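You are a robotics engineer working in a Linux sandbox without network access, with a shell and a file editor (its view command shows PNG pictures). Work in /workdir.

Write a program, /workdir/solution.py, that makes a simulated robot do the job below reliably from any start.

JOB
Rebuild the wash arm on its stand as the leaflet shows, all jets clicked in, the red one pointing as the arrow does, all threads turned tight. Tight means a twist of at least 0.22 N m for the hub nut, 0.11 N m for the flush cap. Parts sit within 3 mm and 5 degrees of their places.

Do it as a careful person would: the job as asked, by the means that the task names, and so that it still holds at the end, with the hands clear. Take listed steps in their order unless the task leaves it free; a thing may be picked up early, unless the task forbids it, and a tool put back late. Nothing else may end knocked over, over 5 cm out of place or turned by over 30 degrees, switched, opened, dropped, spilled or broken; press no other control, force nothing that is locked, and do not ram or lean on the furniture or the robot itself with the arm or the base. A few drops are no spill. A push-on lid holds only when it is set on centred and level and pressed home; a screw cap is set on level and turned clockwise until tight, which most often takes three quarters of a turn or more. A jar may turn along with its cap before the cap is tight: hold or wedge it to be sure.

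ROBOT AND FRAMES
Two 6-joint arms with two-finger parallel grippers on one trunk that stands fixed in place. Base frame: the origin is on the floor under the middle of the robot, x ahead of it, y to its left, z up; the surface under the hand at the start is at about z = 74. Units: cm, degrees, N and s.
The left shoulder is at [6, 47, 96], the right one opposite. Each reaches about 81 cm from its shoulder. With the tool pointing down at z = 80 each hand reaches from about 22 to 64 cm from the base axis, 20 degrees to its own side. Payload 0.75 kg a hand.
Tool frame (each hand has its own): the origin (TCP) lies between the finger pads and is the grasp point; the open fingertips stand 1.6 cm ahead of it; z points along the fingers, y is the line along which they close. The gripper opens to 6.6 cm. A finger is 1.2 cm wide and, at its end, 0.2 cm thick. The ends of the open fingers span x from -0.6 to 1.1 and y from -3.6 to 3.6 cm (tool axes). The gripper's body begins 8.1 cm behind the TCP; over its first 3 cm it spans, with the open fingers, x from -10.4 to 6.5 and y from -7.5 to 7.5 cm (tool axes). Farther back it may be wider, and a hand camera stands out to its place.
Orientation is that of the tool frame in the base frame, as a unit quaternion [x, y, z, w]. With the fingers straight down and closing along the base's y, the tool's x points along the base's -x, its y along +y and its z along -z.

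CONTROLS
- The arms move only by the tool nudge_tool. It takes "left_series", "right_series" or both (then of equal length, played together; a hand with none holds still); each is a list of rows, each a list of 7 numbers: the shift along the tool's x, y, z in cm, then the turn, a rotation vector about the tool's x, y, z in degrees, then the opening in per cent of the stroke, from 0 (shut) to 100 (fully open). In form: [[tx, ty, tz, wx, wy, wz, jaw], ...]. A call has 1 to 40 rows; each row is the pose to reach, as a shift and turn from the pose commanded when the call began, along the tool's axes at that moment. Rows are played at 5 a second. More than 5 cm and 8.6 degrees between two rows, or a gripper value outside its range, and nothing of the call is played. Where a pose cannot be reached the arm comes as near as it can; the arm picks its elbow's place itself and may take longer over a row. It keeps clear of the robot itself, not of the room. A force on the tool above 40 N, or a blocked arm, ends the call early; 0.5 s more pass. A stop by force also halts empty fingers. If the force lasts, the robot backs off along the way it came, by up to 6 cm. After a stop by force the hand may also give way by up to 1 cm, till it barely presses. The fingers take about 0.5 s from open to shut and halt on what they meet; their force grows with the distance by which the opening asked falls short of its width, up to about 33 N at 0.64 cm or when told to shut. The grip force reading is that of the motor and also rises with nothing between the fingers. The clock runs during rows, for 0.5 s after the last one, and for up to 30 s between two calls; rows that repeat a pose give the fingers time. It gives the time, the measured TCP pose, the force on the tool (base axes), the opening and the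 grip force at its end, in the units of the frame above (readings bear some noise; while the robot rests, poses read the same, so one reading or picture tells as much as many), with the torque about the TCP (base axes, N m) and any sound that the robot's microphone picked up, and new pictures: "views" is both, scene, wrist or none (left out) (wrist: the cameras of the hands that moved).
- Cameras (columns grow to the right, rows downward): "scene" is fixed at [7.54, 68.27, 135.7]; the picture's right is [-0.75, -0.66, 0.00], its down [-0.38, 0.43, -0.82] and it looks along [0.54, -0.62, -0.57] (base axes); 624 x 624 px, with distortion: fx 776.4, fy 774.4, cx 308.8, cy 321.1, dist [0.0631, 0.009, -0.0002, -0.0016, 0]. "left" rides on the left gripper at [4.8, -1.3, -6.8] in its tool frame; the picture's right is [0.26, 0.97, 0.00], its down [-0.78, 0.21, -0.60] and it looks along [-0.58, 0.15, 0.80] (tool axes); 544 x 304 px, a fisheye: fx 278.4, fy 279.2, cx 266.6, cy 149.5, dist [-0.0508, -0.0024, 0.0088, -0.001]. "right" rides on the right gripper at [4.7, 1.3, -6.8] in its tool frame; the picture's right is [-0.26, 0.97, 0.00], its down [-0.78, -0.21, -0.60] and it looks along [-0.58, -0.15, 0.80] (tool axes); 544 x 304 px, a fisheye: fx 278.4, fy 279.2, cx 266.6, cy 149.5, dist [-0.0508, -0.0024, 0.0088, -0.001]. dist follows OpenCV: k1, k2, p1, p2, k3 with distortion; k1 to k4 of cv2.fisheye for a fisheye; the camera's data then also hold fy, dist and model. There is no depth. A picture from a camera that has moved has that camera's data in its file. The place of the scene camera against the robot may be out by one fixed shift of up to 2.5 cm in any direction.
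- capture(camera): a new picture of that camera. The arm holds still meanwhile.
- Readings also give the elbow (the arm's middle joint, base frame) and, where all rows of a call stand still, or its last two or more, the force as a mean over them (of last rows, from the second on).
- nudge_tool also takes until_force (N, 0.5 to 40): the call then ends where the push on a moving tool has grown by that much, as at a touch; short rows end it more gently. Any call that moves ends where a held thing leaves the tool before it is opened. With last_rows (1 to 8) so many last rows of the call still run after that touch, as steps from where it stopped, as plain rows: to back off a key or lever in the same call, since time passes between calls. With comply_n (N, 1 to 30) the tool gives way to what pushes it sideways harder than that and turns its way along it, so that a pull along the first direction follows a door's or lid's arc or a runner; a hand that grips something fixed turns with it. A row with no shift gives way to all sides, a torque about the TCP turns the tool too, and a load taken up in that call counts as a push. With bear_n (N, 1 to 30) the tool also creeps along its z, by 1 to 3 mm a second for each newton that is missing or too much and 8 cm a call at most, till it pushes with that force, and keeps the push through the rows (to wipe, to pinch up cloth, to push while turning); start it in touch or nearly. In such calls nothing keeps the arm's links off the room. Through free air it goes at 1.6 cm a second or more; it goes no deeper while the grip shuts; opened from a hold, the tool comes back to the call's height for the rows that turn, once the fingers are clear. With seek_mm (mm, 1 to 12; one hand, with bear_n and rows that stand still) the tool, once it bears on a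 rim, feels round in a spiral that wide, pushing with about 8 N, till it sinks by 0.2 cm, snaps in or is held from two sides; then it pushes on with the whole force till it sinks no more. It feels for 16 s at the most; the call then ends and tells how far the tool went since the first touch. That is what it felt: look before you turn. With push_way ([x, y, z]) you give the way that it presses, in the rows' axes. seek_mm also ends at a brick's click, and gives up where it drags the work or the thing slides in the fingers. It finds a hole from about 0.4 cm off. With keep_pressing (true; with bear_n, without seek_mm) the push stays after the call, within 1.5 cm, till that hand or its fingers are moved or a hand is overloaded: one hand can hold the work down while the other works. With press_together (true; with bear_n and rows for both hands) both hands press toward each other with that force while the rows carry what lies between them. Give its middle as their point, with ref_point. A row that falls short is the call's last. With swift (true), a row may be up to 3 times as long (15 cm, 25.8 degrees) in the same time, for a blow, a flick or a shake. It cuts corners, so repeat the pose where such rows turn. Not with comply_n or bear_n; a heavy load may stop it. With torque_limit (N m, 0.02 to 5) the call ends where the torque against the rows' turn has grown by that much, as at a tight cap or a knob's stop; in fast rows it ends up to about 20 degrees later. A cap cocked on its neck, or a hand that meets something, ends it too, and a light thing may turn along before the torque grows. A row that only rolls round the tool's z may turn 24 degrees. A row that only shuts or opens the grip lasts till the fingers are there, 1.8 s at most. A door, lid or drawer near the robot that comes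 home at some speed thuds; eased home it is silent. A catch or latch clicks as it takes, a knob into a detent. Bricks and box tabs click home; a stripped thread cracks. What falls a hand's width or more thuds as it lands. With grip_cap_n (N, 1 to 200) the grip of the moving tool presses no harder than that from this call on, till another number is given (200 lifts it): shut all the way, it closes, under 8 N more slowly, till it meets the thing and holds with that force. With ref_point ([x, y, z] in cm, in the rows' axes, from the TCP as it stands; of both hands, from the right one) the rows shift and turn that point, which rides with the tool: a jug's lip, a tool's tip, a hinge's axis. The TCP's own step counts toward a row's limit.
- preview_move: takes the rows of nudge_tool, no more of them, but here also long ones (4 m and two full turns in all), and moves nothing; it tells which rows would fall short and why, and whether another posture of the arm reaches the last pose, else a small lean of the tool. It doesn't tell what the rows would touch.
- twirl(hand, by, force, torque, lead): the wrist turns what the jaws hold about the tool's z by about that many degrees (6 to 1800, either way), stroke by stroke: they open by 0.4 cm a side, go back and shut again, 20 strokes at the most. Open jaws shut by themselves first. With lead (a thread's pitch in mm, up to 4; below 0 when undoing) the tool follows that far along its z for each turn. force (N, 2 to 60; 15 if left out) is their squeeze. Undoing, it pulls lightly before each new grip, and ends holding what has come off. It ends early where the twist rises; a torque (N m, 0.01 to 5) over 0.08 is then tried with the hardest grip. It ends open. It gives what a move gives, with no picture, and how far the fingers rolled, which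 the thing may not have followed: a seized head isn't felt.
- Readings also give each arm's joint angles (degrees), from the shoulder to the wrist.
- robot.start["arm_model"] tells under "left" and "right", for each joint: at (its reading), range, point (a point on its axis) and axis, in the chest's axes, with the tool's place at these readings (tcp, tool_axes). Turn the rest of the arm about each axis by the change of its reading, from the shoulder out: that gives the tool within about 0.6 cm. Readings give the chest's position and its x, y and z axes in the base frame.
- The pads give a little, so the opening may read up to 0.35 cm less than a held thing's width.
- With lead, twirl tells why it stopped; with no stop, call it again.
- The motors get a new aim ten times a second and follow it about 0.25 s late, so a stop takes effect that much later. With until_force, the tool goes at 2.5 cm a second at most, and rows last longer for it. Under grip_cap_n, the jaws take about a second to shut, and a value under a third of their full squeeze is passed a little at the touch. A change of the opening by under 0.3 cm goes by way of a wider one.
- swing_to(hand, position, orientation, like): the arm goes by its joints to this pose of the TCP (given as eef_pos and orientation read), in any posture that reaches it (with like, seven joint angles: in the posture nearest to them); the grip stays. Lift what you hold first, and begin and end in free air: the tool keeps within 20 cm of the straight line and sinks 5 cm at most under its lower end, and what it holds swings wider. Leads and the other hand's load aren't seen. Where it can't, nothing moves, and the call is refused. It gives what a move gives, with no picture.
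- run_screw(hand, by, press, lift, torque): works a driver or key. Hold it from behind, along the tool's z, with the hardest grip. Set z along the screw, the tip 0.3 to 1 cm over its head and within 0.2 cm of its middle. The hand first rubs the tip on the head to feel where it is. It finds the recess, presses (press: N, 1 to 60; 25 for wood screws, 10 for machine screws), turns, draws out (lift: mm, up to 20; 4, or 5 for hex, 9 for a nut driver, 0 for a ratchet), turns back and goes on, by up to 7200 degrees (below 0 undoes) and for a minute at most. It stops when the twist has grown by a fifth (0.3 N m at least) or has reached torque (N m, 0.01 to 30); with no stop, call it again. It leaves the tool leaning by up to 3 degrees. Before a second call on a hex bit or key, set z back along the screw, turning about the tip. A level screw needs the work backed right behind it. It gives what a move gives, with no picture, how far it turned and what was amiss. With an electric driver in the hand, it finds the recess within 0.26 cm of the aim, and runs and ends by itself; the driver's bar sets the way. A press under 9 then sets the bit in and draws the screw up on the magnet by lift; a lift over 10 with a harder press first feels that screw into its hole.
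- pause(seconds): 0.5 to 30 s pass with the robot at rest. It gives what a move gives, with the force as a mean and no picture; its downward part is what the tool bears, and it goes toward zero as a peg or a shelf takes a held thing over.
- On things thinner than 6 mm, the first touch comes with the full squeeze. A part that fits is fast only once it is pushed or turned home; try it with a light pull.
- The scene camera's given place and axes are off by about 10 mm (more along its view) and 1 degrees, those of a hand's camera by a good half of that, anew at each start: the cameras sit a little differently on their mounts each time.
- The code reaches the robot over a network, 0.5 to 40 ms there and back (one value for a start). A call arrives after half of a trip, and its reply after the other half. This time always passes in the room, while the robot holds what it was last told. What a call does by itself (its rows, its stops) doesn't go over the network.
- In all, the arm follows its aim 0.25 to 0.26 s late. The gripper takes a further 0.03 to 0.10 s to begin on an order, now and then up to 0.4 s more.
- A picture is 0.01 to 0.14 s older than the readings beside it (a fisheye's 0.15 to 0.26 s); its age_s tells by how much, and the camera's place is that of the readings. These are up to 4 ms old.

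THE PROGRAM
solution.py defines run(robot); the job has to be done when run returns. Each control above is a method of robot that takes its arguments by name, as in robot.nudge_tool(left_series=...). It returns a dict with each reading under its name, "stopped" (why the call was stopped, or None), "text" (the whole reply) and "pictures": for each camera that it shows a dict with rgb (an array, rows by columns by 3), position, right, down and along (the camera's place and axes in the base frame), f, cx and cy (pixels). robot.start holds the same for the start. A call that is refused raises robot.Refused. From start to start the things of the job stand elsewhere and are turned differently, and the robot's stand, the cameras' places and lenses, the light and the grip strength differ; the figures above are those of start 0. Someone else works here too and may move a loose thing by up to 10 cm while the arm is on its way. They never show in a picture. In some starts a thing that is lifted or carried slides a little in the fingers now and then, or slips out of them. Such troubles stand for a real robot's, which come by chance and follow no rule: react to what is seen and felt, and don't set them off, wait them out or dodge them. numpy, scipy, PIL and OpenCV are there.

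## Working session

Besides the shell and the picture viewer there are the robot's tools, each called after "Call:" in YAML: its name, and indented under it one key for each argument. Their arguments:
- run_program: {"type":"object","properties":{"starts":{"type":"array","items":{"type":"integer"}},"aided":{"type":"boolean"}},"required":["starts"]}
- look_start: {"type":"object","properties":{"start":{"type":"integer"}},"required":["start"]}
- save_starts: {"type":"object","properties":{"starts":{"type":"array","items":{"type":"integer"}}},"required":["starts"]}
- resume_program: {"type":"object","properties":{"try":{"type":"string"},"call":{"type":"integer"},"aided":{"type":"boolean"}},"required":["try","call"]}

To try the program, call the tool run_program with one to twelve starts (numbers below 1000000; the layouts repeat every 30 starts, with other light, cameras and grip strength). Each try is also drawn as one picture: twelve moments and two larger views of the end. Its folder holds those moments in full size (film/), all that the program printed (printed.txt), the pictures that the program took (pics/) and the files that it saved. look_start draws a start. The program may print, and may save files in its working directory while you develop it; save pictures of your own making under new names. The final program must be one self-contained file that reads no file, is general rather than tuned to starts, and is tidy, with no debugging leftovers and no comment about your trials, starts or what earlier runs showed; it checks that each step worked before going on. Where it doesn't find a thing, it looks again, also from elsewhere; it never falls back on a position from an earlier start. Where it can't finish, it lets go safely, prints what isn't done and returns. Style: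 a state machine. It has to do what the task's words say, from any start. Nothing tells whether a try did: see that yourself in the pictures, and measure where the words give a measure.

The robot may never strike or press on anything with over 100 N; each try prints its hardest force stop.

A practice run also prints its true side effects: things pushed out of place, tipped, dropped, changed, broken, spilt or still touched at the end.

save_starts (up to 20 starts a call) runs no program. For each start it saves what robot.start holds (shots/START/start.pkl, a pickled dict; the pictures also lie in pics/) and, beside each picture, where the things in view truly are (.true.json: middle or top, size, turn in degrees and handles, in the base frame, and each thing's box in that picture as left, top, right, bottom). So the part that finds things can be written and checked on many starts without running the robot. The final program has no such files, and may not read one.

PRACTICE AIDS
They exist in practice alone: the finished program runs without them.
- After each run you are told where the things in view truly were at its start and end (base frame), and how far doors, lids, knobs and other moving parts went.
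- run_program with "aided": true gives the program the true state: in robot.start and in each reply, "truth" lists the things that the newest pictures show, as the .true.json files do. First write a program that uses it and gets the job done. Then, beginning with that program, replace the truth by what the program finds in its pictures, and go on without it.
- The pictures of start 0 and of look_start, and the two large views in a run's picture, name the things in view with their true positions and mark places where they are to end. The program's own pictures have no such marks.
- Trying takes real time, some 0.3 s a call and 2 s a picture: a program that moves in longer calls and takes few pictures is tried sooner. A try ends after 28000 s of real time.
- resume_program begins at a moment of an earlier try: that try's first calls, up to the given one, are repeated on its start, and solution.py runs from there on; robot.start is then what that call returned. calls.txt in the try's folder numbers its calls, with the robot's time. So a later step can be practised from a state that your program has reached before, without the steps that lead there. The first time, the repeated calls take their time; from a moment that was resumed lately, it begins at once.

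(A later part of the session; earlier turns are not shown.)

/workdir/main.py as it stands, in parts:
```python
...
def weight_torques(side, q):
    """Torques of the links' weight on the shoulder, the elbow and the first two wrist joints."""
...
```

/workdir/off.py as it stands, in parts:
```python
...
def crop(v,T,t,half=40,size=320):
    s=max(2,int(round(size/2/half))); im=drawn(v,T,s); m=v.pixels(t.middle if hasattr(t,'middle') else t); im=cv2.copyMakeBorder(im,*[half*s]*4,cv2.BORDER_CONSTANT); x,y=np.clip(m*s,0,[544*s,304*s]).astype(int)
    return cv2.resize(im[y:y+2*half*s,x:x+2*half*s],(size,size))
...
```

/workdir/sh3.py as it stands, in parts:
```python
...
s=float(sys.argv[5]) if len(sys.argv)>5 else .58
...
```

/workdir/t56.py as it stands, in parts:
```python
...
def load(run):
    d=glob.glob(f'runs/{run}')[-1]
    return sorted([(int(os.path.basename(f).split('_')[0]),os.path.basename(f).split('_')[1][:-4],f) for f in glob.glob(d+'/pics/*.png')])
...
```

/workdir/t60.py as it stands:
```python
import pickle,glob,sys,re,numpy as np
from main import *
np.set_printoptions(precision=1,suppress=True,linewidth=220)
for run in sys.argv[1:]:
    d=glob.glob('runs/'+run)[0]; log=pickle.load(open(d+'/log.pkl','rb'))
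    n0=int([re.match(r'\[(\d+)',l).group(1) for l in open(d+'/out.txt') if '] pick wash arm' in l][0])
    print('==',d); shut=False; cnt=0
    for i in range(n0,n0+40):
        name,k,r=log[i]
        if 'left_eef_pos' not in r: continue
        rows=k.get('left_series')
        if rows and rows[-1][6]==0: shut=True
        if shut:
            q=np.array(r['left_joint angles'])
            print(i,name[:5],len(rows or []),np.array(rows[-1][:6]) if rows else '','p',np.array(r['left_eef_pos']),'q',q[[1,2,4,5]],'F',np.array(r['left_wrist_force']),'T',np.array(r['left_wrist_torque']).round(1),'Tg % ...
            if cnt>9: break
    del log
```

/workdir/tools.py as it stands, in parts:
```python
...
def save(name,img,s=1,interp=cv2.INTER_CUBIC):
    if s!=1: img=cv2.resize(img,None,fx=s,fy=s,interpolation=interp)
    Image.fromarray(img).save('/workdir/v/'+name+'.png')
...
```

```bash
cd /workdir; export OMP_NUM_THREADS=1 OPENBLAS_NUM_THREADS=1; ls runs/041_start273 runs/041_start273/film; ls runs/*/log.pkl | tr '\n' ' '; python3 t60.py '039*213' '038*187' '038*181' '035*153' '035*163' 2>&1 | cut -c1-200
```

```text
runs/041_start273:
calls.txt
film
film.png
pics
printed.txt
solution.py

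runs/041_start273/film:
00_0s.png
01_24s.png
02_43s.png
03_63s.png
04_84s.png
05_103s.png
06_154s.png
07_185s.png
08_223s.png
09_262s.png
10_309s.png
11_350s.png
runs/003_start0/log.pkl runs/004_start0/log.pkl runs/004_start14/log.pkl runs/004_start6/log.pkl runs/005_start6/log.pkl runs/006_start14/log.pkl runs/006_start6/log.pkl runs/007_start6/log.pkl runs/008_start6/log.pkl runs/009_start6/log.pkl runs/010_start6/log.pkl runs/011_start6/log.pkl runs/012_start6/log.pkl runs/013_start6/log.pkl runs/014_start6/log.pkl runs/015_start6/log.pkl runs/016_start31/log.pkl runs/016_start37/log.pkl runs/016_start38/log.pkl runs/017_start39/log.pkl runs/017_start42/log.pkl runs/017_start43/log.pkl runs/017_start46/log.pkl runs/017_start47/log.pkl runs/017_start49/log.pkl runs/017_start52/log.pkl runs/017_start53/log.pkl runs/017_start58/log.pkl runs/018_start30/log.pkl runs/018_start32/log.pkl runs/018_start36/log.pkl runs/019_start30/log.pkl runs/019_start32/log.pkl runs/019_start36/log.pkl runs/020_start36/log.pkl runs/021_start36/log.pkl runs/022_start36/log.pkl runs/023_start36/log.pkl runs/024_start36/log.pkl runs/025_start36/log.pkl runs/026_start61/log.pkl runs/026_start72/log.pkl runs/026_start88/log.pkl runs/027_start72/log.pkl runs/028_start72/log.pkl runs/029_start72/log.pkl runs/030_start6/log.pkl runs/031_start102/log.pkl runs/031_start103/log.pkl runs/031_start118/log.pkl runs/031_start97/log.pkl runs/032_start120/log.pkl runs/032_start122/log.pkl runs/032_start123/log.pkl runs/032_start124/log.pkl runs/032_start125/log.pkl runs/032_start126/log.pkl runs/032_start130/log.pkl runs/032_start131/log.pkl runs/032_start134/log.pkl runs/033_start135/log.pkl runs/033_start138/log.pkl runs/033_start140/log.pkl runs/033_start141/log.pkl runs/033_start144/log.pkl runs/033_start145/log.pkl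 runs/033_start146/log.pkl runs/033_start147/log.pkl runs/033_start149/log.pkl runs/034_start118/log.pkl runs/035_start150/log.pkl runs/035_start152/log.pkl runs/035_start153/log.pkl runs/035_start154/log.pkl runs/035_start155/log.pkl runs/035_start158/log.pkl runs/035_start159/log.pkl runs/035_start162/log.pkl runs/035_start163/log.pkl runs/035_start164/log.pkl runs/035_start165/log.pkl runs/035_start166/log.pkl runs/036_start167/log.pkl runs/036_start168/log.pkl runs/036_start169/log.pkl runs/036_start170/log.pkl runs/036_start171/log.pkl runs/036_start172/log.pkl runs/036_start173/log.pkl runs/036_start174/log.pkl runs/036_start175/log.pkl runs/036_start176/log.pkl runs/036_start177/log.pkl runs/036_start179/log.pkl runs/037_start6/log.pkl runs/038_start181/log.pkl runs/038_start186/log.pkl runs/038_start187/log.pkl runs/038_start190/log.pkl runs/038_start191/log.pkl runs/038_start196/log.pkl runs/038_start198/log.pkl runs/038_start200/log.pkl runs/038_start202/log.pkl runs/038_start203/log.pkl runs/038_start207/log.pkl runs/038_start209/log.pkl runs/039_start210/log.pkl runs/039_start212/log.pkl runs/039_start213/log.pkl runs/039_start215/log.pkl runs/039_start218/log.pkl runs/039_start220/log.pkl runs/039_start223/log.pkl runs/039_start228/log.pkl == runs/039_start213
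146 nudge 3 [0. 0. 0. 0. 0. 0.] p [66.8 23.7 78.1] q [58.6  0.  -5.9 45.8] F [-5.7  3.8  3.5] T [-0.1 -0.1  0. ] Tg 9.3 
147 pause 0  p [66.8 23.7 78.1] q [58.6  0.  -6.  45.8] F [-5.9  2.7  4.1] T [-0.1 -0.1 -0. ] Tg 9.3 
149 nudge 4 [-2.2 -0.3 -3.1  0.4 -2.5 -0. ] p [66.5 23.8 78.4] q [58.1  0.  -5.9 47. ] F [ 12.7  -5.4 -11.7] T [-0.2 -0.2  0. ] Tg 9.3 
150 nudge 4 [ 1.7  0.4 -0.4 -0.2  0.3 -0.1] p [65.  24.4 78.4] q [54.3  0.  -6.  43.3] F [ 22.6  -9.6 -10.4] T [0.  0.2 0. ] Tg 9.1 
151 nudge 4 [ 1.3  0.3 -0.6 -0.  -0.  -0. ] p [63.7 24.9 78.5] q [50.9  0.  -6.5 40.1] F [ 20.9  -8.3 -10.6] T [0.  0.2 0.1] Tg 8.8 
152 nudge 4 [ 1.3  0.3 -0.6 -0.  -0.  -0. ] p [62.3 25.5 78.6] q [47.8  0.  -7.  37. ] F [ 19.3  -7.5 -10.4] T [0.  0.3 0. ] Tg 8.6 
153 nudge 4 [ 1.3  0.3 -0.6 -0.  -0.  -0. ] p [60.9 26.  78.8] q [45.   0.  -7.4 34.5] F [ 17.5  -6.5 -10.6] T [0.  0.3 0. ] Tg 8.3 
154 nudge 9 [ 1.6  0.6 -2.5 -0.2  0.7  0. ] p [58.6 26.8 81.2] q [38.2  0.  -8.3 33.1] F [-1.   0.3 -7.4] T [-0.1 -0.2 -0. ] Tg 7.9 
155 pause 0  p [58.6 26.8 81.2] q [38.2  0.  -8.3 33.1] F [ 0.3 -0.1 -6.3] T [-0.1 -0.2 -0.1] Tg 7.9 
157 nudge 33 [ 18.7 -34.8 -17.7  30.7  -2.2  58.8] p [29.6 -3.6 90.2] q [27.6  0.  10.1 39. ] F [-1.5  1.5 -3. ] T [0.  0.1 0. ] Tg 7.4 
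== runs/038_start187
152 nudge 3 [0. 0. 0. 0. 0. 0.] p [61.9 12.3 78.8] q [63.7  0.  30.1 55.6] F [-1.   1.1  2.4] T [ 0.   0.3 -0.2] Tg 9.5 
153 pause 0  p [61.9 12.3 78.8] q [63.7  0.  30.1 55.6] F [-0.3  1.   2.9] T [ 0.1  0.3 -0.2] Tg 9.5 
155 nudge 4 [ 1.8  0.2 -2.4  0.5  1.2  0.7] p [61.6 12.5 79. ] q [63.3  0.  29.6 56.7] F [ 23.6  -9.9 -10.9] T [-0.   0.3 -0.1] Tg 9.5 
156 nudge 4 [-1.4  0.7 -0.4  0.3 -0.2 -0.5] p [60.3 13.3 79. ] q [58.9  0.  30.8 52.9] F [ 20.9 -10.4  -9.8] T [ 0.1  0.2 -0.1] Tg 9.3 
157 nudge 4 [-1.2  0.7 -0.6  0.4 -0.1 -0.3] p [59.1 14.1 79. ] q [55.1  0.  32.  49.5] F [21.8 -9.4 -9.8] T [ 0.2  0.2 -0.2] Tg 9.0 
158 nudge 4 [-1.2  0.7 -0.6  0.3 -0.1 -0.3] p [58.2 14.8 80. ] q [50.7  0.  34.4 46. ] F [-5.   1.9  0. ] T [-0.1 -0.2  0.2] Tg 8.8 stopped in row 4 (left hand): 
159 nudge 2 [ 0.7 -0.1 -0.8  0.7  0.9  0.3] p [58.3 14.8 80. ] q [50.7  0.  34.5 45.5] F [18.3 -7.5 -5.3] T [ 0.1  0.2 -0.2] Tg 8.8 
160 nudge 3 [0. 0. 0. 0. 0. 0.] p [58.3 14.9 80. ] q [50.6  0.  34.3 45.7] F [ 5.3 -2.9 -5.8] T [-0.1 -0.2  0.1] Tg 8.8 
161 nudge 8 [ 2.7  0.6 -4.3 -0.5  0.3  0.3] p [58.3 14.8 86. ] q [44.8  0.  32.2 50.8] F [-7.   1.9 -1.2] T [-0.1 -0.2  0.1] Tg 8.6 
162 nudge 35 [  -4.4    0.9   -0.2   40.4   -2.2 -164.3] p [55.6 17.9 83.7] q [53.3  0.   7.5 77.8] F [-4.7  2.8 -2.3] T [-0.2 -0.2  0. ] Tg 9.0 
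== runs/038_start181
273 nudge 3 [0. 0. 0. 0. 0. 0.] p [42.7 23.9 77.8] q [31.2  0.  -0.8 42.6] F [-2.1  1.4  8.1] T [0.1 0.3 0. ] Tg 6.7 
274 pause 0  p [42.7 23.9 77.8] q [31.2  0.  -0.8 42.6] F [-3.4  1.   7.7] T [ 0.1  0.2 -0. ] Tg 6.7 
276 nudge 4 [ 0.7  0.6 -2.7 -1.4  1.6  0.2] p [42.6 24.1 78.8] q [29.8  0.  -0.8 44.4] F [  2.7  -1.8 -10.8] T [ 0.1  0.1 -0.1] Tg 6.7 
277 nudge 7 [-0.2 -0.2 -1.5  0.7 -0.8  0. ] p [42.5 24.1 81. ] q [26.9  0.  -0.6 47.7] F [ 1.3  0.  -5.7] T [-0.  0. -0.] Tg 6.6 
278 pause 0  p [42.5 24.1 81. ] q [26.9  0.  -0.6 47.8] F [-2.5  0.8 -5.7] T [-0.2 -0.2  0.1] Tg 6.6 
280 nudge 21 [-8.  19.9 -8.4 -1.  -5.  38.5] p [37.4  3.6 89.3] q [41.6  0.   2.1 80.9] F [-2.2  1.7 -3.6] T [0.1 0.  0. ] Tg 8.4 
281 pause 0  p [37.4  3.5 89.3] q [41.6  0.   2.1 80.7] F [ 4.2 -5.7 -3.4] T [ 0.2  0.1 -0. ] Tg 8.4 
283 nudge 7 [ 0.2  6.   2.4  0.3 -0.5  0.1] p [34.5 -2.  86.8] q [52.2  0.   1.7 85.9] F [ 0.8 -0.8 -4. ] T [ 0.   0.1 -0. ] Tg 9.0 
284 nudge 6 [-0.2 -0.3  2.7  0.6 -0.9 -0. ] p [34.6 -1.9 85.2] q [52.2  0.   1.9 82.5] F [ 4.1 -5.2  0.4] T [ 0.1  0.2 -0. ] Tg 9.0 
285 nudge 6 [ 0.1  0.2 -0.8 -0.3  0.6  0.1] p [34.5 -2.1 86.2] q [51.9  0.   1.8 83.4] F [ 1.9 -4.1  0.5] T [ 0.2  0.2 -0. ] Tg 9.0 
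== runs/035_start153
165 nudge 3 [0. 0. 0. 0. 0. 0.] p [66.7 23.6 77.9] q [64.9  0.  -8.9 59.9] F [-8.7  4.   3.9] T [ 0.  -0.1 -0. ] Tg 9.6 
166 pause 0  p [66.7 23.6 77.9] q [64.9  0.  -8.9 59.9] F [-8.2  3.3  5.2] T [-0.  -0.2 -0.1] Tg 9.6 
168 nudge 4 [-1.8 -0.2 -3.1  0.9 -2.1 -0.1] p [66.4 23.7 78. ] q [64.9  0.  -8.4 61.4] F [  2.2  -1.  -10.1] T [-0.2 -0.2  0. ] Tg 9.6 
169 nudge 5 [ 1.6  0.6 -0.2 -0.2  0.3 -0.1] p [64.9 24.4 78.1] q [59.1  0.  -9.  55.6] F [ 25.1 -10.5 -10. ] T [0.  0.3 0.1] Tg 9.3 
170 nudge 4 [ 1.3  0.6 -0.5 -0.1 -0.  -0.1] p [63.5 25.  78.2] q [ 55.1   0.  -10.   52. ] F [ 19.9  -8.8 -10. ] T [ 0.2  0.2 -0. ] Tg 9.1 
171 nudge 4 [ 1.3  0.6 -0.5 -0.  -0.  -0.1] p [62.1 25.5 78.2] q [ 51.5   0.  -10.6  48.3] F [13.4 -4.8 -9.9] T [-0.2 -0.2 -0. ] Tg 8.8 
172 nudge 4 [ 1.3  0.6 -0.5 -0.  -0.  -0.1] p [60.8 25.9 78.4] q [ 48.5   0.  -11.1  45.9] F [ 17.4  -7.7 -10.4] T [0.1 0.1 0.1] Tg 8.6 
173 nudge 9 [ 1.7  1.  -2.3 -0.3  0.6  0.1] p [58.4 26.8 80.6] q [ 41.6   0.  -11.5  43.9] F [ 4.7 -2.1 -7.3] T [-0.   0.1  0. ] Tg 8.1 
174 pause 0  p [58.4 26.8 80.6] q [ 41.6   0.  -11.7  43.9] F [ 5.1 -1.9 -5.8] T [-0.1  0.1  0. ] Tg 8.1 
176 nudge 29 [ 20.8 -26.6 -16.9  25.   -4.2  60.3] p [33.4  0.6 89.3] q [26.8  0.   3.1 42.8] F [-1.9  3.3 -5.7] T [ 0. -0.  0.] Tg 7.3 
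== runs/035_start163
269 nudge 3 [0. 0. 0. 0. 0. 0.] p [71.  26.  78.7] q [ 62.8   0.  -16.2  42.7] F [ 5.3 -2.2  4.1] T [0.  0.3 0.1] Tg 9.6 
270 pause 0  p [71.  26.  78.7] q [ 62.8   0.  -16.2  42.7] F [ 4.9 -2.3  4.7] T [0.  0.3 0.1] Tg 9.6 
272 nudge 4 [-2.4  0.1 -2.7  0.4 -2.1 -0.4] p [70.6 26.1 78.7] q [ 62.5   0.  -15.8  44.3] F [ 4.5 -1.7 -9.8] T [-0.  -0.2 -0. ] Tg 9.6 
273 nudge 4 [ 1.5  0.2 -0.7  0.2  0.2  0.1] p [69.2 26.7 78.8] q [ 57.9   0.  -17.4  39.7] F [15.  -5.7 -9.5] T [-0.   0.1  0. ] Tg 9.3 
274 nudge 4 [ 1.3  0.2 -0.8  0.2  0.   0.1] p [67.7 27.1 78.9] q [ 54.    0.  -18.3  35.5] F [ 18.2  -6.9 -10.5] T [-0.   0.1  0.1] Tg 9.1 
275 nudge 4 [ 1.3  0.2 -0.8  0.2  0.   0.1] p [66.3 27.6 79. ] q [ 50.8   0.  -19.9  32.7] F [ 19.1  -7.  -10.7] T [0.1 0.3 0.1] Tg 8.8 
276 nudge 4 [ 1.3  0.2 -0.8  0.2  0.   0.1] p [65.  27.9 79.1] q [ 48.1   0.  -20.7  30.4] F [17.4 -6.2 -9.4] T [0.1 0.3 0.1] Tg 8.6 
277 nudge 9 [ 1.3  0.6 -2.6 -0.1  0.7  0.1] p [62.5 28.6 81.4] q [ 41.1   0.  -22.7  28.5] F [ 2.2 -0.7 -6.1] T [-0.2 -0.2 -0. ] Tg 8.1 
278 pause 0  p [62.5 28.7 81.4] q [ 41.1   0.  -22.8  28.6] F [ 1.9  0.4 -6.1] T [-0.2 -0.1 -0. ] Tg 8.1 
280 nudge 29 [ 12.8 -27.5 -20.4  41.8  -6.5  64.7] p [37.6  3.6 90.1] q [23.4  0.  28.3 34.6] F [ 2.6 -2.2 -4.7] T [ 0.1  0.1 -0.1] Tg 6.9 
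```

```bash
cd /workdir; ls runs/041_start273/pics | tail -12; cat sh3.py; python3 - <<'E'
from PIL import Image
a=[Image.open('runs/041_start273/film/%s.png'%n) for n in ('10_309s','11_350s')]
print([i.size for i in a])
W=sum(i.width for i in a); m=Image.new('RGB',(W,a[0].height)); x=0
for i in a: m.paste(i,(x,0)); x+=i.width
m.save('v/b.png')
E
```

```text
180_left.json
180_left.png
187_left.json
187_left.png
195_left.json
195_left.png
198_left.json
198_left.png
202_left.json
202_left.png
207_left.json
207_left.png
import sys,glob,cv2,os
from tools import grid,save
d=glob.glob(f'runs/{sys.argv[1]}')[-1]
lo,hi=int(sys.argv[2]),int(sys.argv[3]); step=int(sys.argv[4]) if len(sys.argv)>4 else 1
T={int(l.split()[0]):l.split()[1] for l in open(d+'/calls.txt')}
fs=sorted([(int(os.path.basename(f).split('_')[0]),f) for f in glob.glob(d+'/pics/*.png')])
fs=[(n,f) for n,f in fs if lo<=n<=hi][::step][:20]
s=float(sys.argv[5]) if len(sys.argv)>5 else .58
ims=[]
for n,f in fs:
    im=cv2.imread(f)[...,::-1].copy(); im=cv2.resize(im,None,fx=s,fy=s,interpolation=cv2.INTER_AREA)
    cv2.putText(im,f"{n} {os.path.basename(f)[-9:-4]} {T.get(n-1,'')}s",(3,14),0,.5,(255,255,0),1); ims.append(im)
save('a',grid(ims,int(1300//(544*s))))
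[(640, 400), (640, 400)]
```

View /workdir/v/b.png

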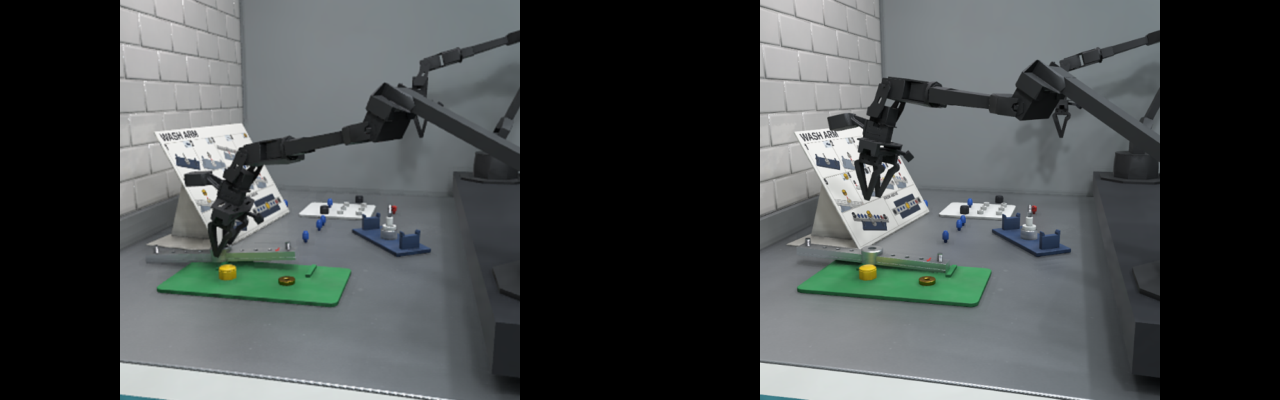

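```bash
cd /workdir; python3 - <<'E'
from PIL import Image
a=[Image.open('runs/041_start273/film/%s.png'%n).crop((130,200,380,320)).resize((1000,480),Image.LANCZOS) for n in ('10_309s','11_350s')]
m=Image.new('RGB',(1000,960)); m.paste(a[0],(0,0)); m.paste(a[1],(0,480))
m.save('v/b.png')
E
python3 sh3.py '041*273' 0 230 2 .58; grep -n "BOARD" src/d_shapes.py src/f_find.py
```

```text
src/d_shapes.py:164:BOARD_TOP, STEM = 0.63, 0.77
src/d_shapes.py:189:ARM_BOARD = Kind("arm board", "green",
src/d_shapes.py:190:                 Block((-16.5, -9, 0), (16.5, 9, BOARD_TOP), 1.5),
src/d_shapes.py:191:                 *[Block((s * 8.57, -7.97, BOARD_TOP), (s * 9.43, -2.05, 1.16)) for s in (1, -1)])
src/d_shapes.py:192:JET_BOARD = Kind("jet board", None,
src/d_shapes.py:193:                 Block((-10.5, -9, 0), (10.5, 9, BOARD_TOP), 1.5),
src/d_shapes.py:194:                 *[tube(0.5, 0.86, 1.06, (x, y, BOARD_TOP)) for x in (-7, -1.5) for y in (-5.5, 0, 5.5)])
src/d_shapes.py:195:BOARDS = (ARM_BOARD, JET_BOARD)
src/f_find.py:139:    for level in TABLE + np.array([0, BOARD_TOP]):
src/f_find.py:178:    return any(thing.kind not in BOARDS and cKDTree(thing.cloud).query(point)[0] < min(0.95, 0.7 * thing.kind.radius)
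src/f_find.py:194:               for board in scene if board.kind is JET_BOARD for shape in JET_BOARD.shapes[1:]]
src/f_find.py:262:INVENTORY = {STAND: 1, ARM_BOARD: 1, JET_BOARD: 1, WASH_ARM: 1, NUT: 1, WASHER: 1, CAP: 2, JET: 5, DRIVE_JET: 1, BUSH: 1}
src/f_find.py:277:             for kind in (STAND, ARM_BOARD) for thing in find_slabs(kind, views, COUNTER, ())[:1]]
src/f_find.py:282:        if kind is JET_BOARD:
```

View /workdir/v/b.png

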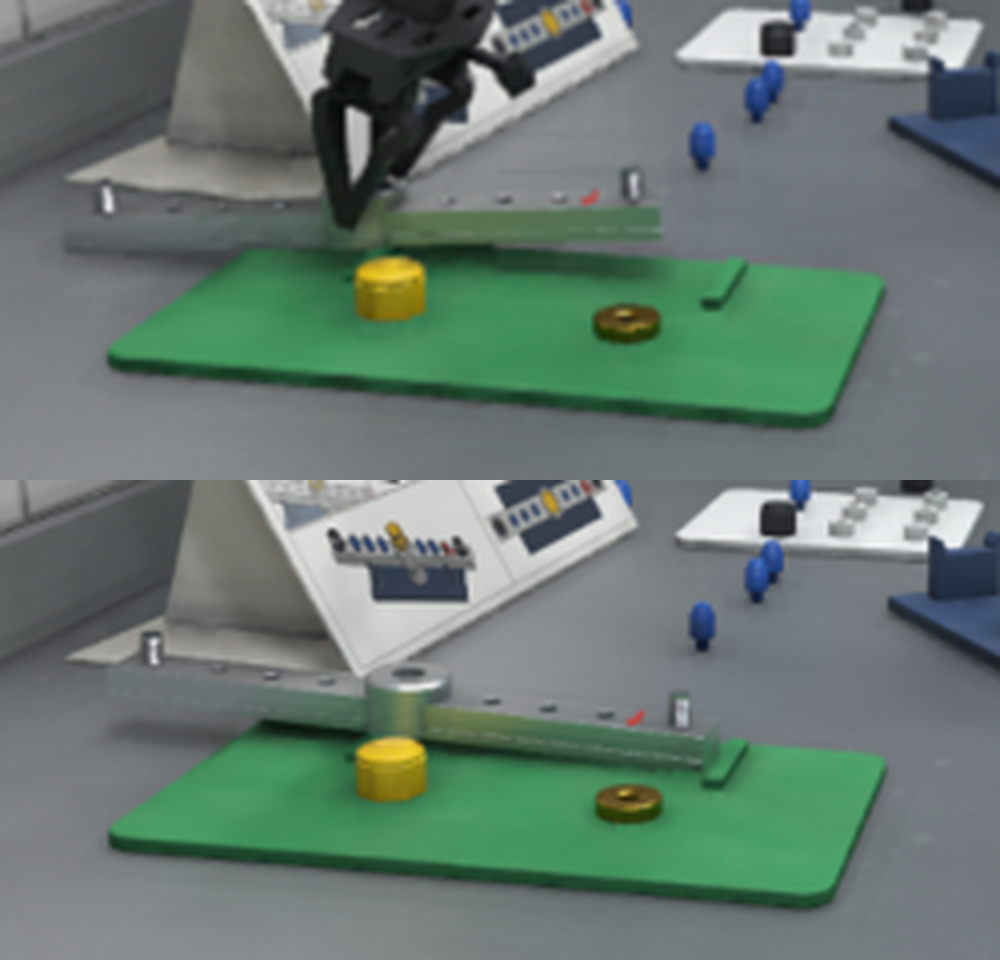

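```bash
cd /workdir; python3 - <<'E'
from PIL import Image
ns=('00_0s','06_154s','08_223s','09_262s')
m=Image.new('RGB',(1250,600))
for k,n in enumerate(ns):
    m.paste(Image.open('runs/041_start273/film/%s.png'%n).crop((130,200,380,320)).resize((625,300),Image.LANCZOS),(625*(k%2),300*(k//2)))
m.save('v/b.png')
E
ls runs/041_start273/pics/*.png | wc -l; python3 sh3.py '041*273' 140 230 1 .58
```

```text
48
```

View /workdir/v/b.png

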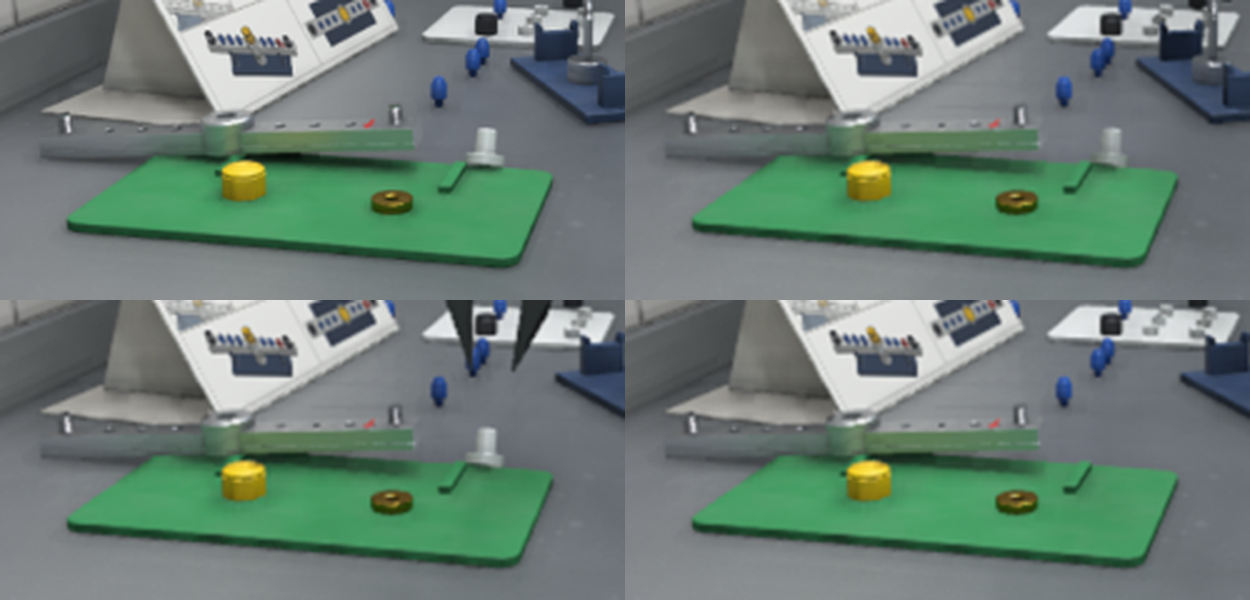

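View /workdir/v/a.png

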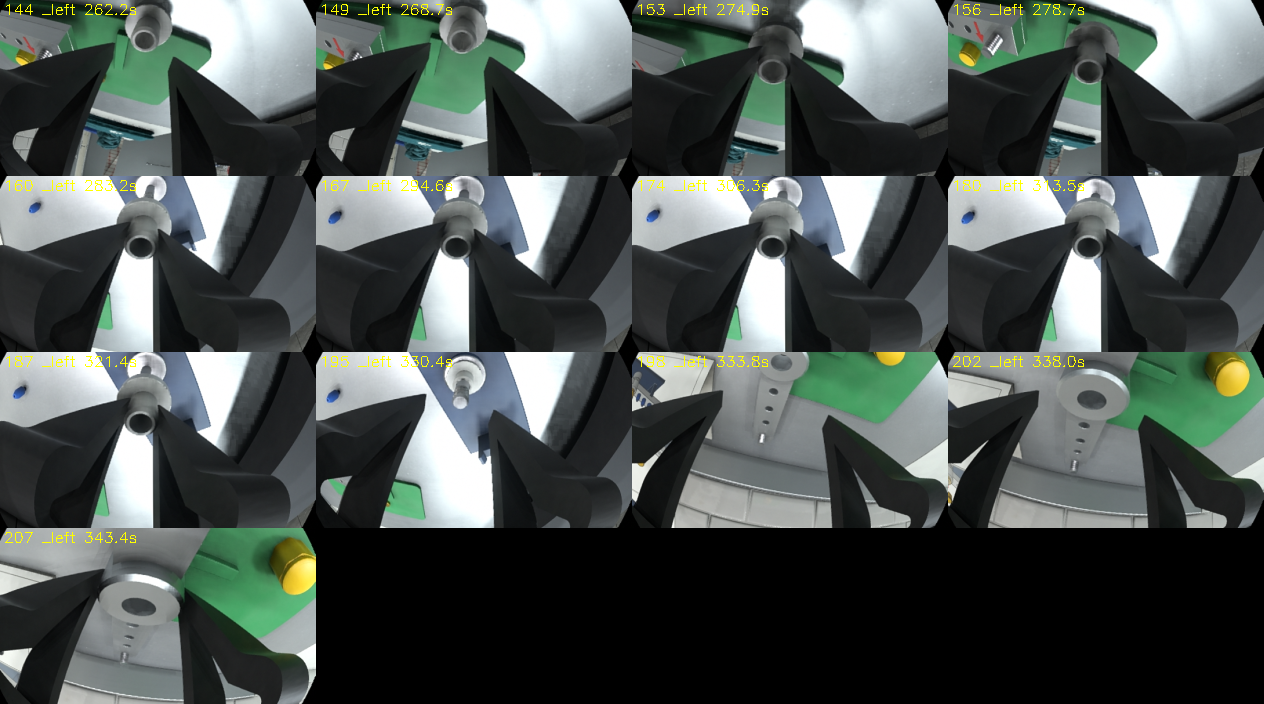

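```bash
cd /workdir; export OMP_NUM_THREADS=1 OPENBLAS_NUM_THREADS=1; cat > t61.py <<'E'
import pickle,glob,sys,re,numpy as np
from main import *
np.set_printoptions(precision=1,suppress=True,linewidth=220)
d=glob.glob('runs/'+sys.argv[1])[0]; log=pickle.load(open(d+'/log.pkl','rb'))
lo,hi=int(sys.argv[2]),int(sys.argv[3])
print('==',d,len(log))
for i in range(lo,min(hi,len(log))):
    name,k,r=log[i]
    if 'left_eef_pos' not in r: continue
    rows=k.get('left_series'); q=np.array(r['left_joint angles'])
    print(i,name[:5],len(rows or []),np.array(rows[-1]) if rows else '','p',np.array(r['left_eef_pos']),'q',q[[1,3,4,5]],'F',np.array(r['left_wrist_force']),'Tg %.1f'%weight_torques('left',np.r_[q[:2],q[3:]])[0],(r['stopped'] or '')[:20])
E
python3 t61.py '027*72' 0 30; python3 t61.py '028*72' 0 30;  python3 t61.py '029*72' 0 30; python3 - <<'E'
import pickle
log=pickle.load(open('/workdir/runs/003_start0/log.pkl','rb'))
for e in log[:1]:
    r=e[-1] if isinstance(e,tuple) else e
    print(r.get('arm_model',{}).get('left'))
E
```

```text
== runs/027_start72 39
0 start 0  p [32.6 -6.8 84.8] q [59.2 33.7 -4.5 83.6] F [-3.8  9.  -3.5] Tg 9.4 
1 nudge 27 [-36.5 -34.7   2.8  20.5 -30.5  87.6  91.5] p [71.5 25.2 84.6] q [ 57.1  46.1 -20.5  43.5] F [-13.6   7.2  -1. ] Tg 9.5 
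2 pause 0  p [71.5 25.1 84.7] q [ 57.1  46.  -20.5  43.5] F [-12.7   5.9  -0.4] Tg 9.5 
4 nudge 4 [ 1.8 -0.5  2.3 -1.6  0.3  1.9 91.5] p [71.4 24.7 81.7] q [ 60.8  44.5 -23.8  42.8] F [-1.8 -0.1 -0.1] Tg 9.6 
5 nudge 6 [ 2.  -0.1  2.  -0.1  1.1  0.3 91.5] p [71.5 24.6 80.4] q [ 61.9  45.  -24.5  40.8] F [-1.  -0.4  3.1] Tg 9.6 
6 nudge 6 [ 0.1  0.2  0.  -0.3  0.1  0.  91.5] p [71.4 24.9 80.3] q [ 61.8  45.3 -24.8  41. ] F [ 4.3 -0.7  4.2] Tg 9.6 
7 pause 0  p [71.4 24.9 80.3] q [ 61.8  45.3 -24.8  41. ] F [ 2.9 -1.7  3. ] Tg 9.6 
9 nudge 5 [ 1.5 -0.5  1.7  0.7  0.3 -0.4 91.5] p [71.2 24.8 77.8] q [ 64.1  45.4 -25.   39.2] F [-8.7  3.7  4.5] Tg 9.6 
10 nudge 3 [0. 0. 0. 0. 0. 0. 0.] p [71.2 24.8 77.7] q [ 64.2  45.3 -24.8  39.1] F [-16.9   8.2   4.8] Tg 9.6 
11 nudge 2 [-2.4  0.  -2.1  0.3 -2.1 -0.8  0. ] p [71.1 24.8 77.7] q [ 64.1  45.3 -24.4  39.4] F [ 6.2 -2.7 -9.4] Tg 9.6 
12 nudge 2 [ 0.1  0.  -0.1  0.1  0.2 -0.   0. ] p [71.  24.8 77.7] q [ 64.1  45.2 -23.8  40. ] F [ 7.7 -4.1 -9.8] Tg 9.6 
13 nudge 2 [ 0.1 -0.  -0.1  0.   0.6  0.   0. ] p [71.  24.8 77.7] q [ 64.1  45.1 -23.5  40.2] F [ 10.   -4.1 -10.4] Tg 9.6 
14 nudge 2 [ 0.  -0.  -0.   0.1  0.2 -0.2  0. ] p [70.9 24.8 77.7] q [ 64.   45.1 -23.1  40.4] F [ 4.2 -1.7 -9.3] Tg 9.6 
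15 nudge 2 [0.3 0.  0.  0.1 0.5 0.  0. ] p [70.8 24.9 77.7] q [ 64.   45.1 -22.9  40.8] F [11.1 -4.1 -8.8] Tg 9.6 
16 nudge 2 [ 0.3  0.   0.1 -0.   0.6  0.1  0. ] p [70.7 24.9 77.7] q [ 63.9  45.1 -22.5  41.4] F [12.9 -5.5 -9.3] Tg 9.6 
17 nudge 2 [ 0.3  0.  -0.  -0.2  0.7 -0.   0. ] p [70.5 25.  77.7] q [ 63.8  45.1 -22.2  42. ] F [12.4 -4.5 -8.5] Tg 9.6 
18 nudge 2 [ 0.4  0.1  0.  -0.2  0.8 -0.   0. ] p [70.4 24.9 77.7] q [ 63.6  45.2 -21.8  42.3] F [ 23.6 -11.1 -10.1] Tg 9.6 
19 nudge 2 [ 0.3  0.  -0.   0.1  0.6 -0.2  0. ] p [70.1 25.  77.7] q [ 63.   46.3 -21.5  42.3] F [ 23.4 -10.6  -9.5] Tg 9.5 
20 nudge 2 [-0.7 -0.1 -0.5  0.4 -0.6 -0.4  0. ] p [70.  25.  77.8] q [ 63.   46.  -21.   42.8] F [ 20.1  -9.1 -10.9] Tg 9.5 
21 nudge 8 [ 7.6  1.7 -3.5  1.4  1.4  1.   0. ] p [62.5 27.3 77.6] q [ 46.2  80.7 -30.6  25.8] F [16.9 -7.7 -8.9] Tg 8.3 
22 nudge 8 [-5.5 -1.3  5.4 -2.   1.1 -0.5  0. ] p [69.9 25.5 77.7] q [ 62.5  47.3 -21.3  42.3] F [-21.9   9.9   5.7] Tg 9.5 
23 nudge 2 [-0.4  0.4 -0.6 -0.1 -0.4  0.2  0. ] p [69.9 25.5 77.7] q [ 62.5  47.2 -21.2  42.3] F [13.5 -6.2 -0.2] Tg 9.5 
24 nudge 8 [ 6.2  1.5 -4.6  1.9 -0.4  0.7  0. ] p [62.4 27.7 77.6] q [ 46.   81.2 -30.4  25.6] F [16.2 -7.6 -8.7] Tg 8.3 
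25 nudge 8 [-5.6 -1.2  5.4 -2.   1.1 -0.5  0. ] p [69.9 25.8 77.7] q [ 62.1  48.  -21.3  42.1] F [-22.1   9.    6. ] Tg 9.5 
26 nudge 2 [-0.5  0.3 -0.7  0.  -0.6  0.5  0. ] p [69.9 25.8 77.7] q [ 62.1  47.9 -21.1  42.1] F [-1.5  1.1  0.6] Tg 9.5 
27 nudge 10 [ 6.2  1.4 -4.6  1.8 -0.3  0.6  0. ] p [62.2 27.9 77.6] q [ 45.7  81.7 -30.4  25.7] F [15.  -6.9 -8.2] Tg 8.2 
28 nudge 10 [-5.6 -1.1  5.3 -1.9  1.1 -0.5  0. ] p [69.7 25.8 77.7] q [ 61.5  49.2 -21.3  41.5] F [-20.2   7.1   5.2] Tg 9.5 
29 nudge 2 [-0.4 -0.  -0.8  0.3 -0.7 -0.1  0. ] p [69.7 25.8 77.7] q [ 61.5  49.  -21.1  41.7] F [ 6.  -2.1 -1.9] Tg 9.5 
== runs/028_start72 25
0 start 0  p [32.6 -6.8 84.8] q [59.2 33.7 -4.5 83.6] F [-4.7  9.5 -3.7] Tg 9.4 
1 nudge 27 [-36.5 -34.7   2.8  20.3 -30.5  87.6  91.5] p [71.4 25.1 84.7] q [ 57.   46.  -20.7  43.7] F [-13.7   7.   -1.5] Tg 9.5 
2 pause 0  p [71.4 25.1 84.8] q [ 57.   46.  -20.7  43.7] F [-12.5   6.2  -0.6] Tg 9.5 
4 nudge 4 [ 1.8 -0.5  2.3 -0.9  0.   1.4 91.5] p [71.4 24.8 81.6] q [ 60.2  45.9 -23.4  41.3] F [ 6.  -1.9 -2.1] Tg 9.6 
5 nudge 6 [ 2.  -0.1  2.  -0.1  1.1  0.3 91.5] p [71.3 24.6 80.2] q [ 61.4  46.3 -23.8  39.7] F [ 1.2 -0.4  3.6] Tg 9.6 
6 nudge 6 [-0.1  0.2 -0.  -0.2 -0.1  0.  91.5] p [71.5 24.9 80.5] q [ 61.3  46.1 -24.2  39.9] F [ 2.9 -1.2  3.2] Tg 9.6 
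7 pause 0  p [71.5 24.9 80.4] q [ 61.4  46.1 -24.2  39.9] F [ 2.  -0.9  4.4] Tg 9.6 
9 nudge 5 [ 1.5 -0.4  1.9  0.3  0.2  0.3 91.5] p [71.3 25.  77.8] q [ 63.8  46.2 -25.5  38. ] F [-3.7  1.2  4.2] Tg 9.6 
10 nudge 2 [-2.2 -0.1 -1.7  0.3 -2.3 -0.8 91.5] p [71.4 24.9 77.9] q [ 63.8  46.2 -25.4  37.7] F [ 6.  -2.4 -5.4] Tg 9.6 
11 nudge 2 [-0.5  0.  -0.4  0.1 -0.5 -0.1 91.5] p [71.4 24.9 78.2] q [ 63.7  45.7 -24.9  38.3] F [ 0.  -0.1 -7.4] Tg 9.6 
12 nudge 2 [-0.5  0.  -0.4  0.1 -0.5 -0.1 91.5] p [71.7 24.7 79. ] q [ 63.1  45.7 -25.1  38. ] F [16.  -6.3 -6.9] Tg 9.6 
13 nudge 2 [-0.5  0.  -0.4  0.1 -0.5 -0.1 91.5] p [71.8 24.6 79.7] q [ 62.5  45.7 -24.9  38.1] F [15.5 -6.4 -6.1] Tg 9.6 
14 nudge 4 [ 3.8  0.1  2.6 -1.   4.1  0.4 91.5] p [71.3 25.  77.8] q [ 64.   45.7 -25.   38.6] F [-9.6  4.6  5.1] Tg 9.6 
15 nudge 3 [0. 0. 0. 0. 0. 0. 0.] p [71.3 24.9 77.8] q [ 64.   45.7 -25.   38.6] F [-2.3  0.3  4.7] Tg 9.6 
16 nudge 2 [-2.5 -0.1 -2.   0.9 -2.5 -0.7  0. ] p [71.2 24.9 77.8] q [ 64.   45.6 -24.7  38.8] F [ 3.9 -1.7 -8.1] Tg 9.6 
17 nudge 2 [-0.6  0.  -0.4  0.1 -0.6 -0.2  0. ] p [71.3 24.8 77.9] q [ 64.   45.6 -24.3  38.3] F [ 18.3  -7.3 -12.6] Tg 9.6 
18 nudge 2 [-0.6  0.  -0.4  0.1 -0.6 -0.2  0. ] p [71.2 24.9 77.8] q [ 63.9  45.6 -24.4  39. ] F [  6.2  -2.3 -13.5] Tg 9.6 
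19 nudge 2 [-0.6  0.  -0.4  0.1 -0.6 -0.2  0. ] p [71.3 24.9 78. ] q [ 63.9  45.4 -24.3  38.8] F [ 10.5  -5.1 -15.1] Tg 9.6 
20 nudge 2 [-0.6  0.  -0.4  0.1 -0.6 -0.2  0. ] p [71.4 24.9 78.2] q [ 63.8  45.2 -24.2  39.1] F [ 21.2  -9.  -17.9] Tg 9.6 
21 nudge 2 [-0.6  0.  -0.4  0.1 -0.6 -0.2  0. ] p [71.5 24.8 78.4] q [ 63.8  45.  -24.4  39. ] F [ 2.2 -1.7 -2.4] Tg 9.6 stopped in row 2 (le
22 pause 0  p [71.5 24.8 78.3] q [ 63.8  45.1 -24.3  39. ] F [ 1.1  0.  -1.7] Tg 9.6 
== runs/029_start72 30
0 start 0  p [32.6 -6.8 84.8] q [59.2 33.7 -4.5 83.6] F [-4.7  9.5 -3.7] Tg 9.4 
1 nudge 27 [-36.5 -34.7   2.8  20.3 -30.5  87.6  91.5] p [71.4 25.1 84.7] q [ 57.   46.  -20.7  43.7] F [-13.7   7.   -1.5] Tg 9.5 
2 pause 0  p [71.4 25.1 84.8] q [ 57.   46.  -20.7  43.7] F [-12.5   6.2  -0.6] Tg 9.5 
4 nudge 4 [ 1.8 -0.5  2.3 -0.9  0.   1.4 91.5] p [71.4 24.8 81.7] q [ 60.2  45.9 -23.3  41.3] F [ 3.3 -0.7 -2.2] Tg 9.6 
5 nudge 6 [ 2.  -0.1  2.  -0.1  1.1  0.3 91.5] p [71.3 24.6 80.1] q [ 61.6  46.2 -23.8  39.8] F [-9.1  4.3  3.3] Tg 9.6 
6 nudge 6 [-0.1  0.2 -0.1 -0.2 -0.2  0.1 91.5] p [71.5 24.8 80.5] q [ 61.1  46.6 -24.7  39.4] F [ 1.8 -0.6  3.1] Tg 9.6 
7 pause 0  p [71.5 24.9 80.5] q [ 61.1  46.6 -24.7  39.4] F [ 1.1 -0.4  4.3] Tg 9.6 
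9 nudge 5 [ 1.1 -0.4  1.7  0.3  0.2 -0.4 91.5] p [71.4 24.8 77.8] q [ 64.2  45.3 -24.7  38.5] F [-19.1   8.    4.4] Tg 9.6 
10 nudge 3 [0. 0. 0. 0. 0. 0. 0.] p [71.4 24.8 77.8] q [ 64.2  45.3 -24.5  38.4] F [ 4.1 -2.2  2.4] Tg 9.6 
11 nudge 6 [-4.1  1.  -3.2 -2.4 -1.3 -2.3  0. ] p [72.5 25.1 82. ] q [ 64.1  37.5 -24.1  46.6] F [-7.8  3.  -1.1] Tg 9.7 
12 nudge 2 [-1.9 -0.2 -1.8  1.  -1.7 -0.6  0. ] p [72.5 25.1 82.3] q [ 64.1  36.9 -24.   47.4] F [ -3.1   1.4 -10.1] Tg 9.7 
13 nudge 2 [-0.7  0.1 -0.7 -0.  -0.2 -0.6  0. ] p [72.4 25.  82.3] q [ 64.   36.8 -23.3  47.5] F [ 12.2  -5.7 -12.2] Tg 9.7 
14 nudge 2 [-0.4 -0.2 -0.5  0.5 -0.3 -0.   0. ] p [72.4 25.  82.6] q [ 64.   36.3 -23.2  48.2] F [ 10.   -3.6 -13.6] Tg 9.7 
15 nudge 2 [ 2.8  0.2  2.3 -1.2  3.2  0.9  0. ] p [72.3 25.1 82.4] q [ 64.   36.7 -23.3  48.1] F [10.6 -5.1 -2. ] Tg 9.7 
16 nudge 5 [ 1.2  0.5 -1.6  0.6 -0.4  0.4  0. ] p [70.8 25.7 79. ] q [ 64.   42.  -23.8  46.5] F [-16.1   7.1   1.1] Tg 9.6 stopped in row 3 (le
17 nudge 2 [-1.   0.2 -0.8  0.1 -1.2 -0.3  0. ] p [70.9 25.8 79. ] q [ 64.   42.  -24.4  46.2] F [ 4.9 -1.6 -3.8] Tg 9.6 
18 nudge 4 [ 0.9  0.5 -1.7  0.6 -1.   0.1  0. ] p [69.8 26.1 77.8] q [ 61.8  48.8 -25.6  42.5] F [-18.7   9.6   1.5] Tg 9.5 stopped in row 3 (le
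19 nudge 2 [-1.   0.2 -0.8  0.1 -1.2 -0.2  0. ] p [69.9 26.1 77.9] q [ 61.9  48.4 -25.7  42.6] F [-13.2   6.5  -3.6] Tg 9.5 
20 nudge 5 [ 1.7  0.6 -2.2  0.7 -0.9  0.5  0. ] p [67.3 27.  77.8] q [ 55.1  62.8 -29.6  35.5] F [ 19.5  -8.8 -11.5] Tg 9.0 
21 nudge 2 [ 0.4  0.1  0.9 -0.3  0.4  0.2  0. ] p [67.4 27.1 77.8] q [ 55.1  62.8 -30.4  35.4] F [-6.1  3.2 -4.9] Tg 9.0 
22 nudge 6 [-4.8 -1.6  0.5  2.3 -3.8  0.7  0. ] p [71.5 24.8 80. ] q [ 62.   45.7 -24.3  39.9] F [-7.   3.1 -2.8] Tg 9.6 
23 nudge 4 [ 1.2 -0.3  1.6  0.2  0.   0.1  0. ] p [71.6 24.9 78.2] q [ 64.1  45.2 -25.3  38.2] F [-15.7   6.6  -1.6] Tg 9.6 
24 nudge 5 [ 0.2  0.4 -2.8  0.6 -0.6  0.1  0. ] p [69.5 25.4 78.2] q [ 58.4  56.3 -27.6  33.9] F [ 26.5 -12.2 -14.1] Tg 9.3 
25 nudge 5 [-0.1 -0.4  2.8 -0.6  0.6 -0.1  0. ] p [71.7 24.8 78.1] q [ 64.7  43.9 -25.1  38.9] F [-9.5  4.1 -1.5] Tg 9.6 
26 nudge 5 [ 1.   0.6 -3.4  0.9 -0.6  0.2  0. ] p [68.7 25.8 78.7] q [ 55.6  61.2 -29.2  31.5] F [ 20.7  -8.7 -11.8] Tg 9.1 
27 nudge 6 [-1.  -0.5  3.4 -0.9  0.6 -0.2  0. ] p [71.8 25.  78.1] q [ 64.5  44.4 -25.1  38.4] F [-2.   0.8 -3.1] Tg 9.6 
28 nudge 8 [ 1.8  0.8 -3.9  1.1 -0.5  0.3  0. ] p [67.7 26.  78.8] q [ 53.5  65.3 -29.9  29.7] F [ 19.   -8.1 -12.7] Tg 9.0 
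29 nudge 7 [-1.8 -0.7  4.  -1.1  0.5 -0.3  0. ] p [71.8 25.  78.2] q [ 64.4  44.3 -24.6  38.8] F [-12.1   5.8  -2.3] Tg 9.6 
None
```

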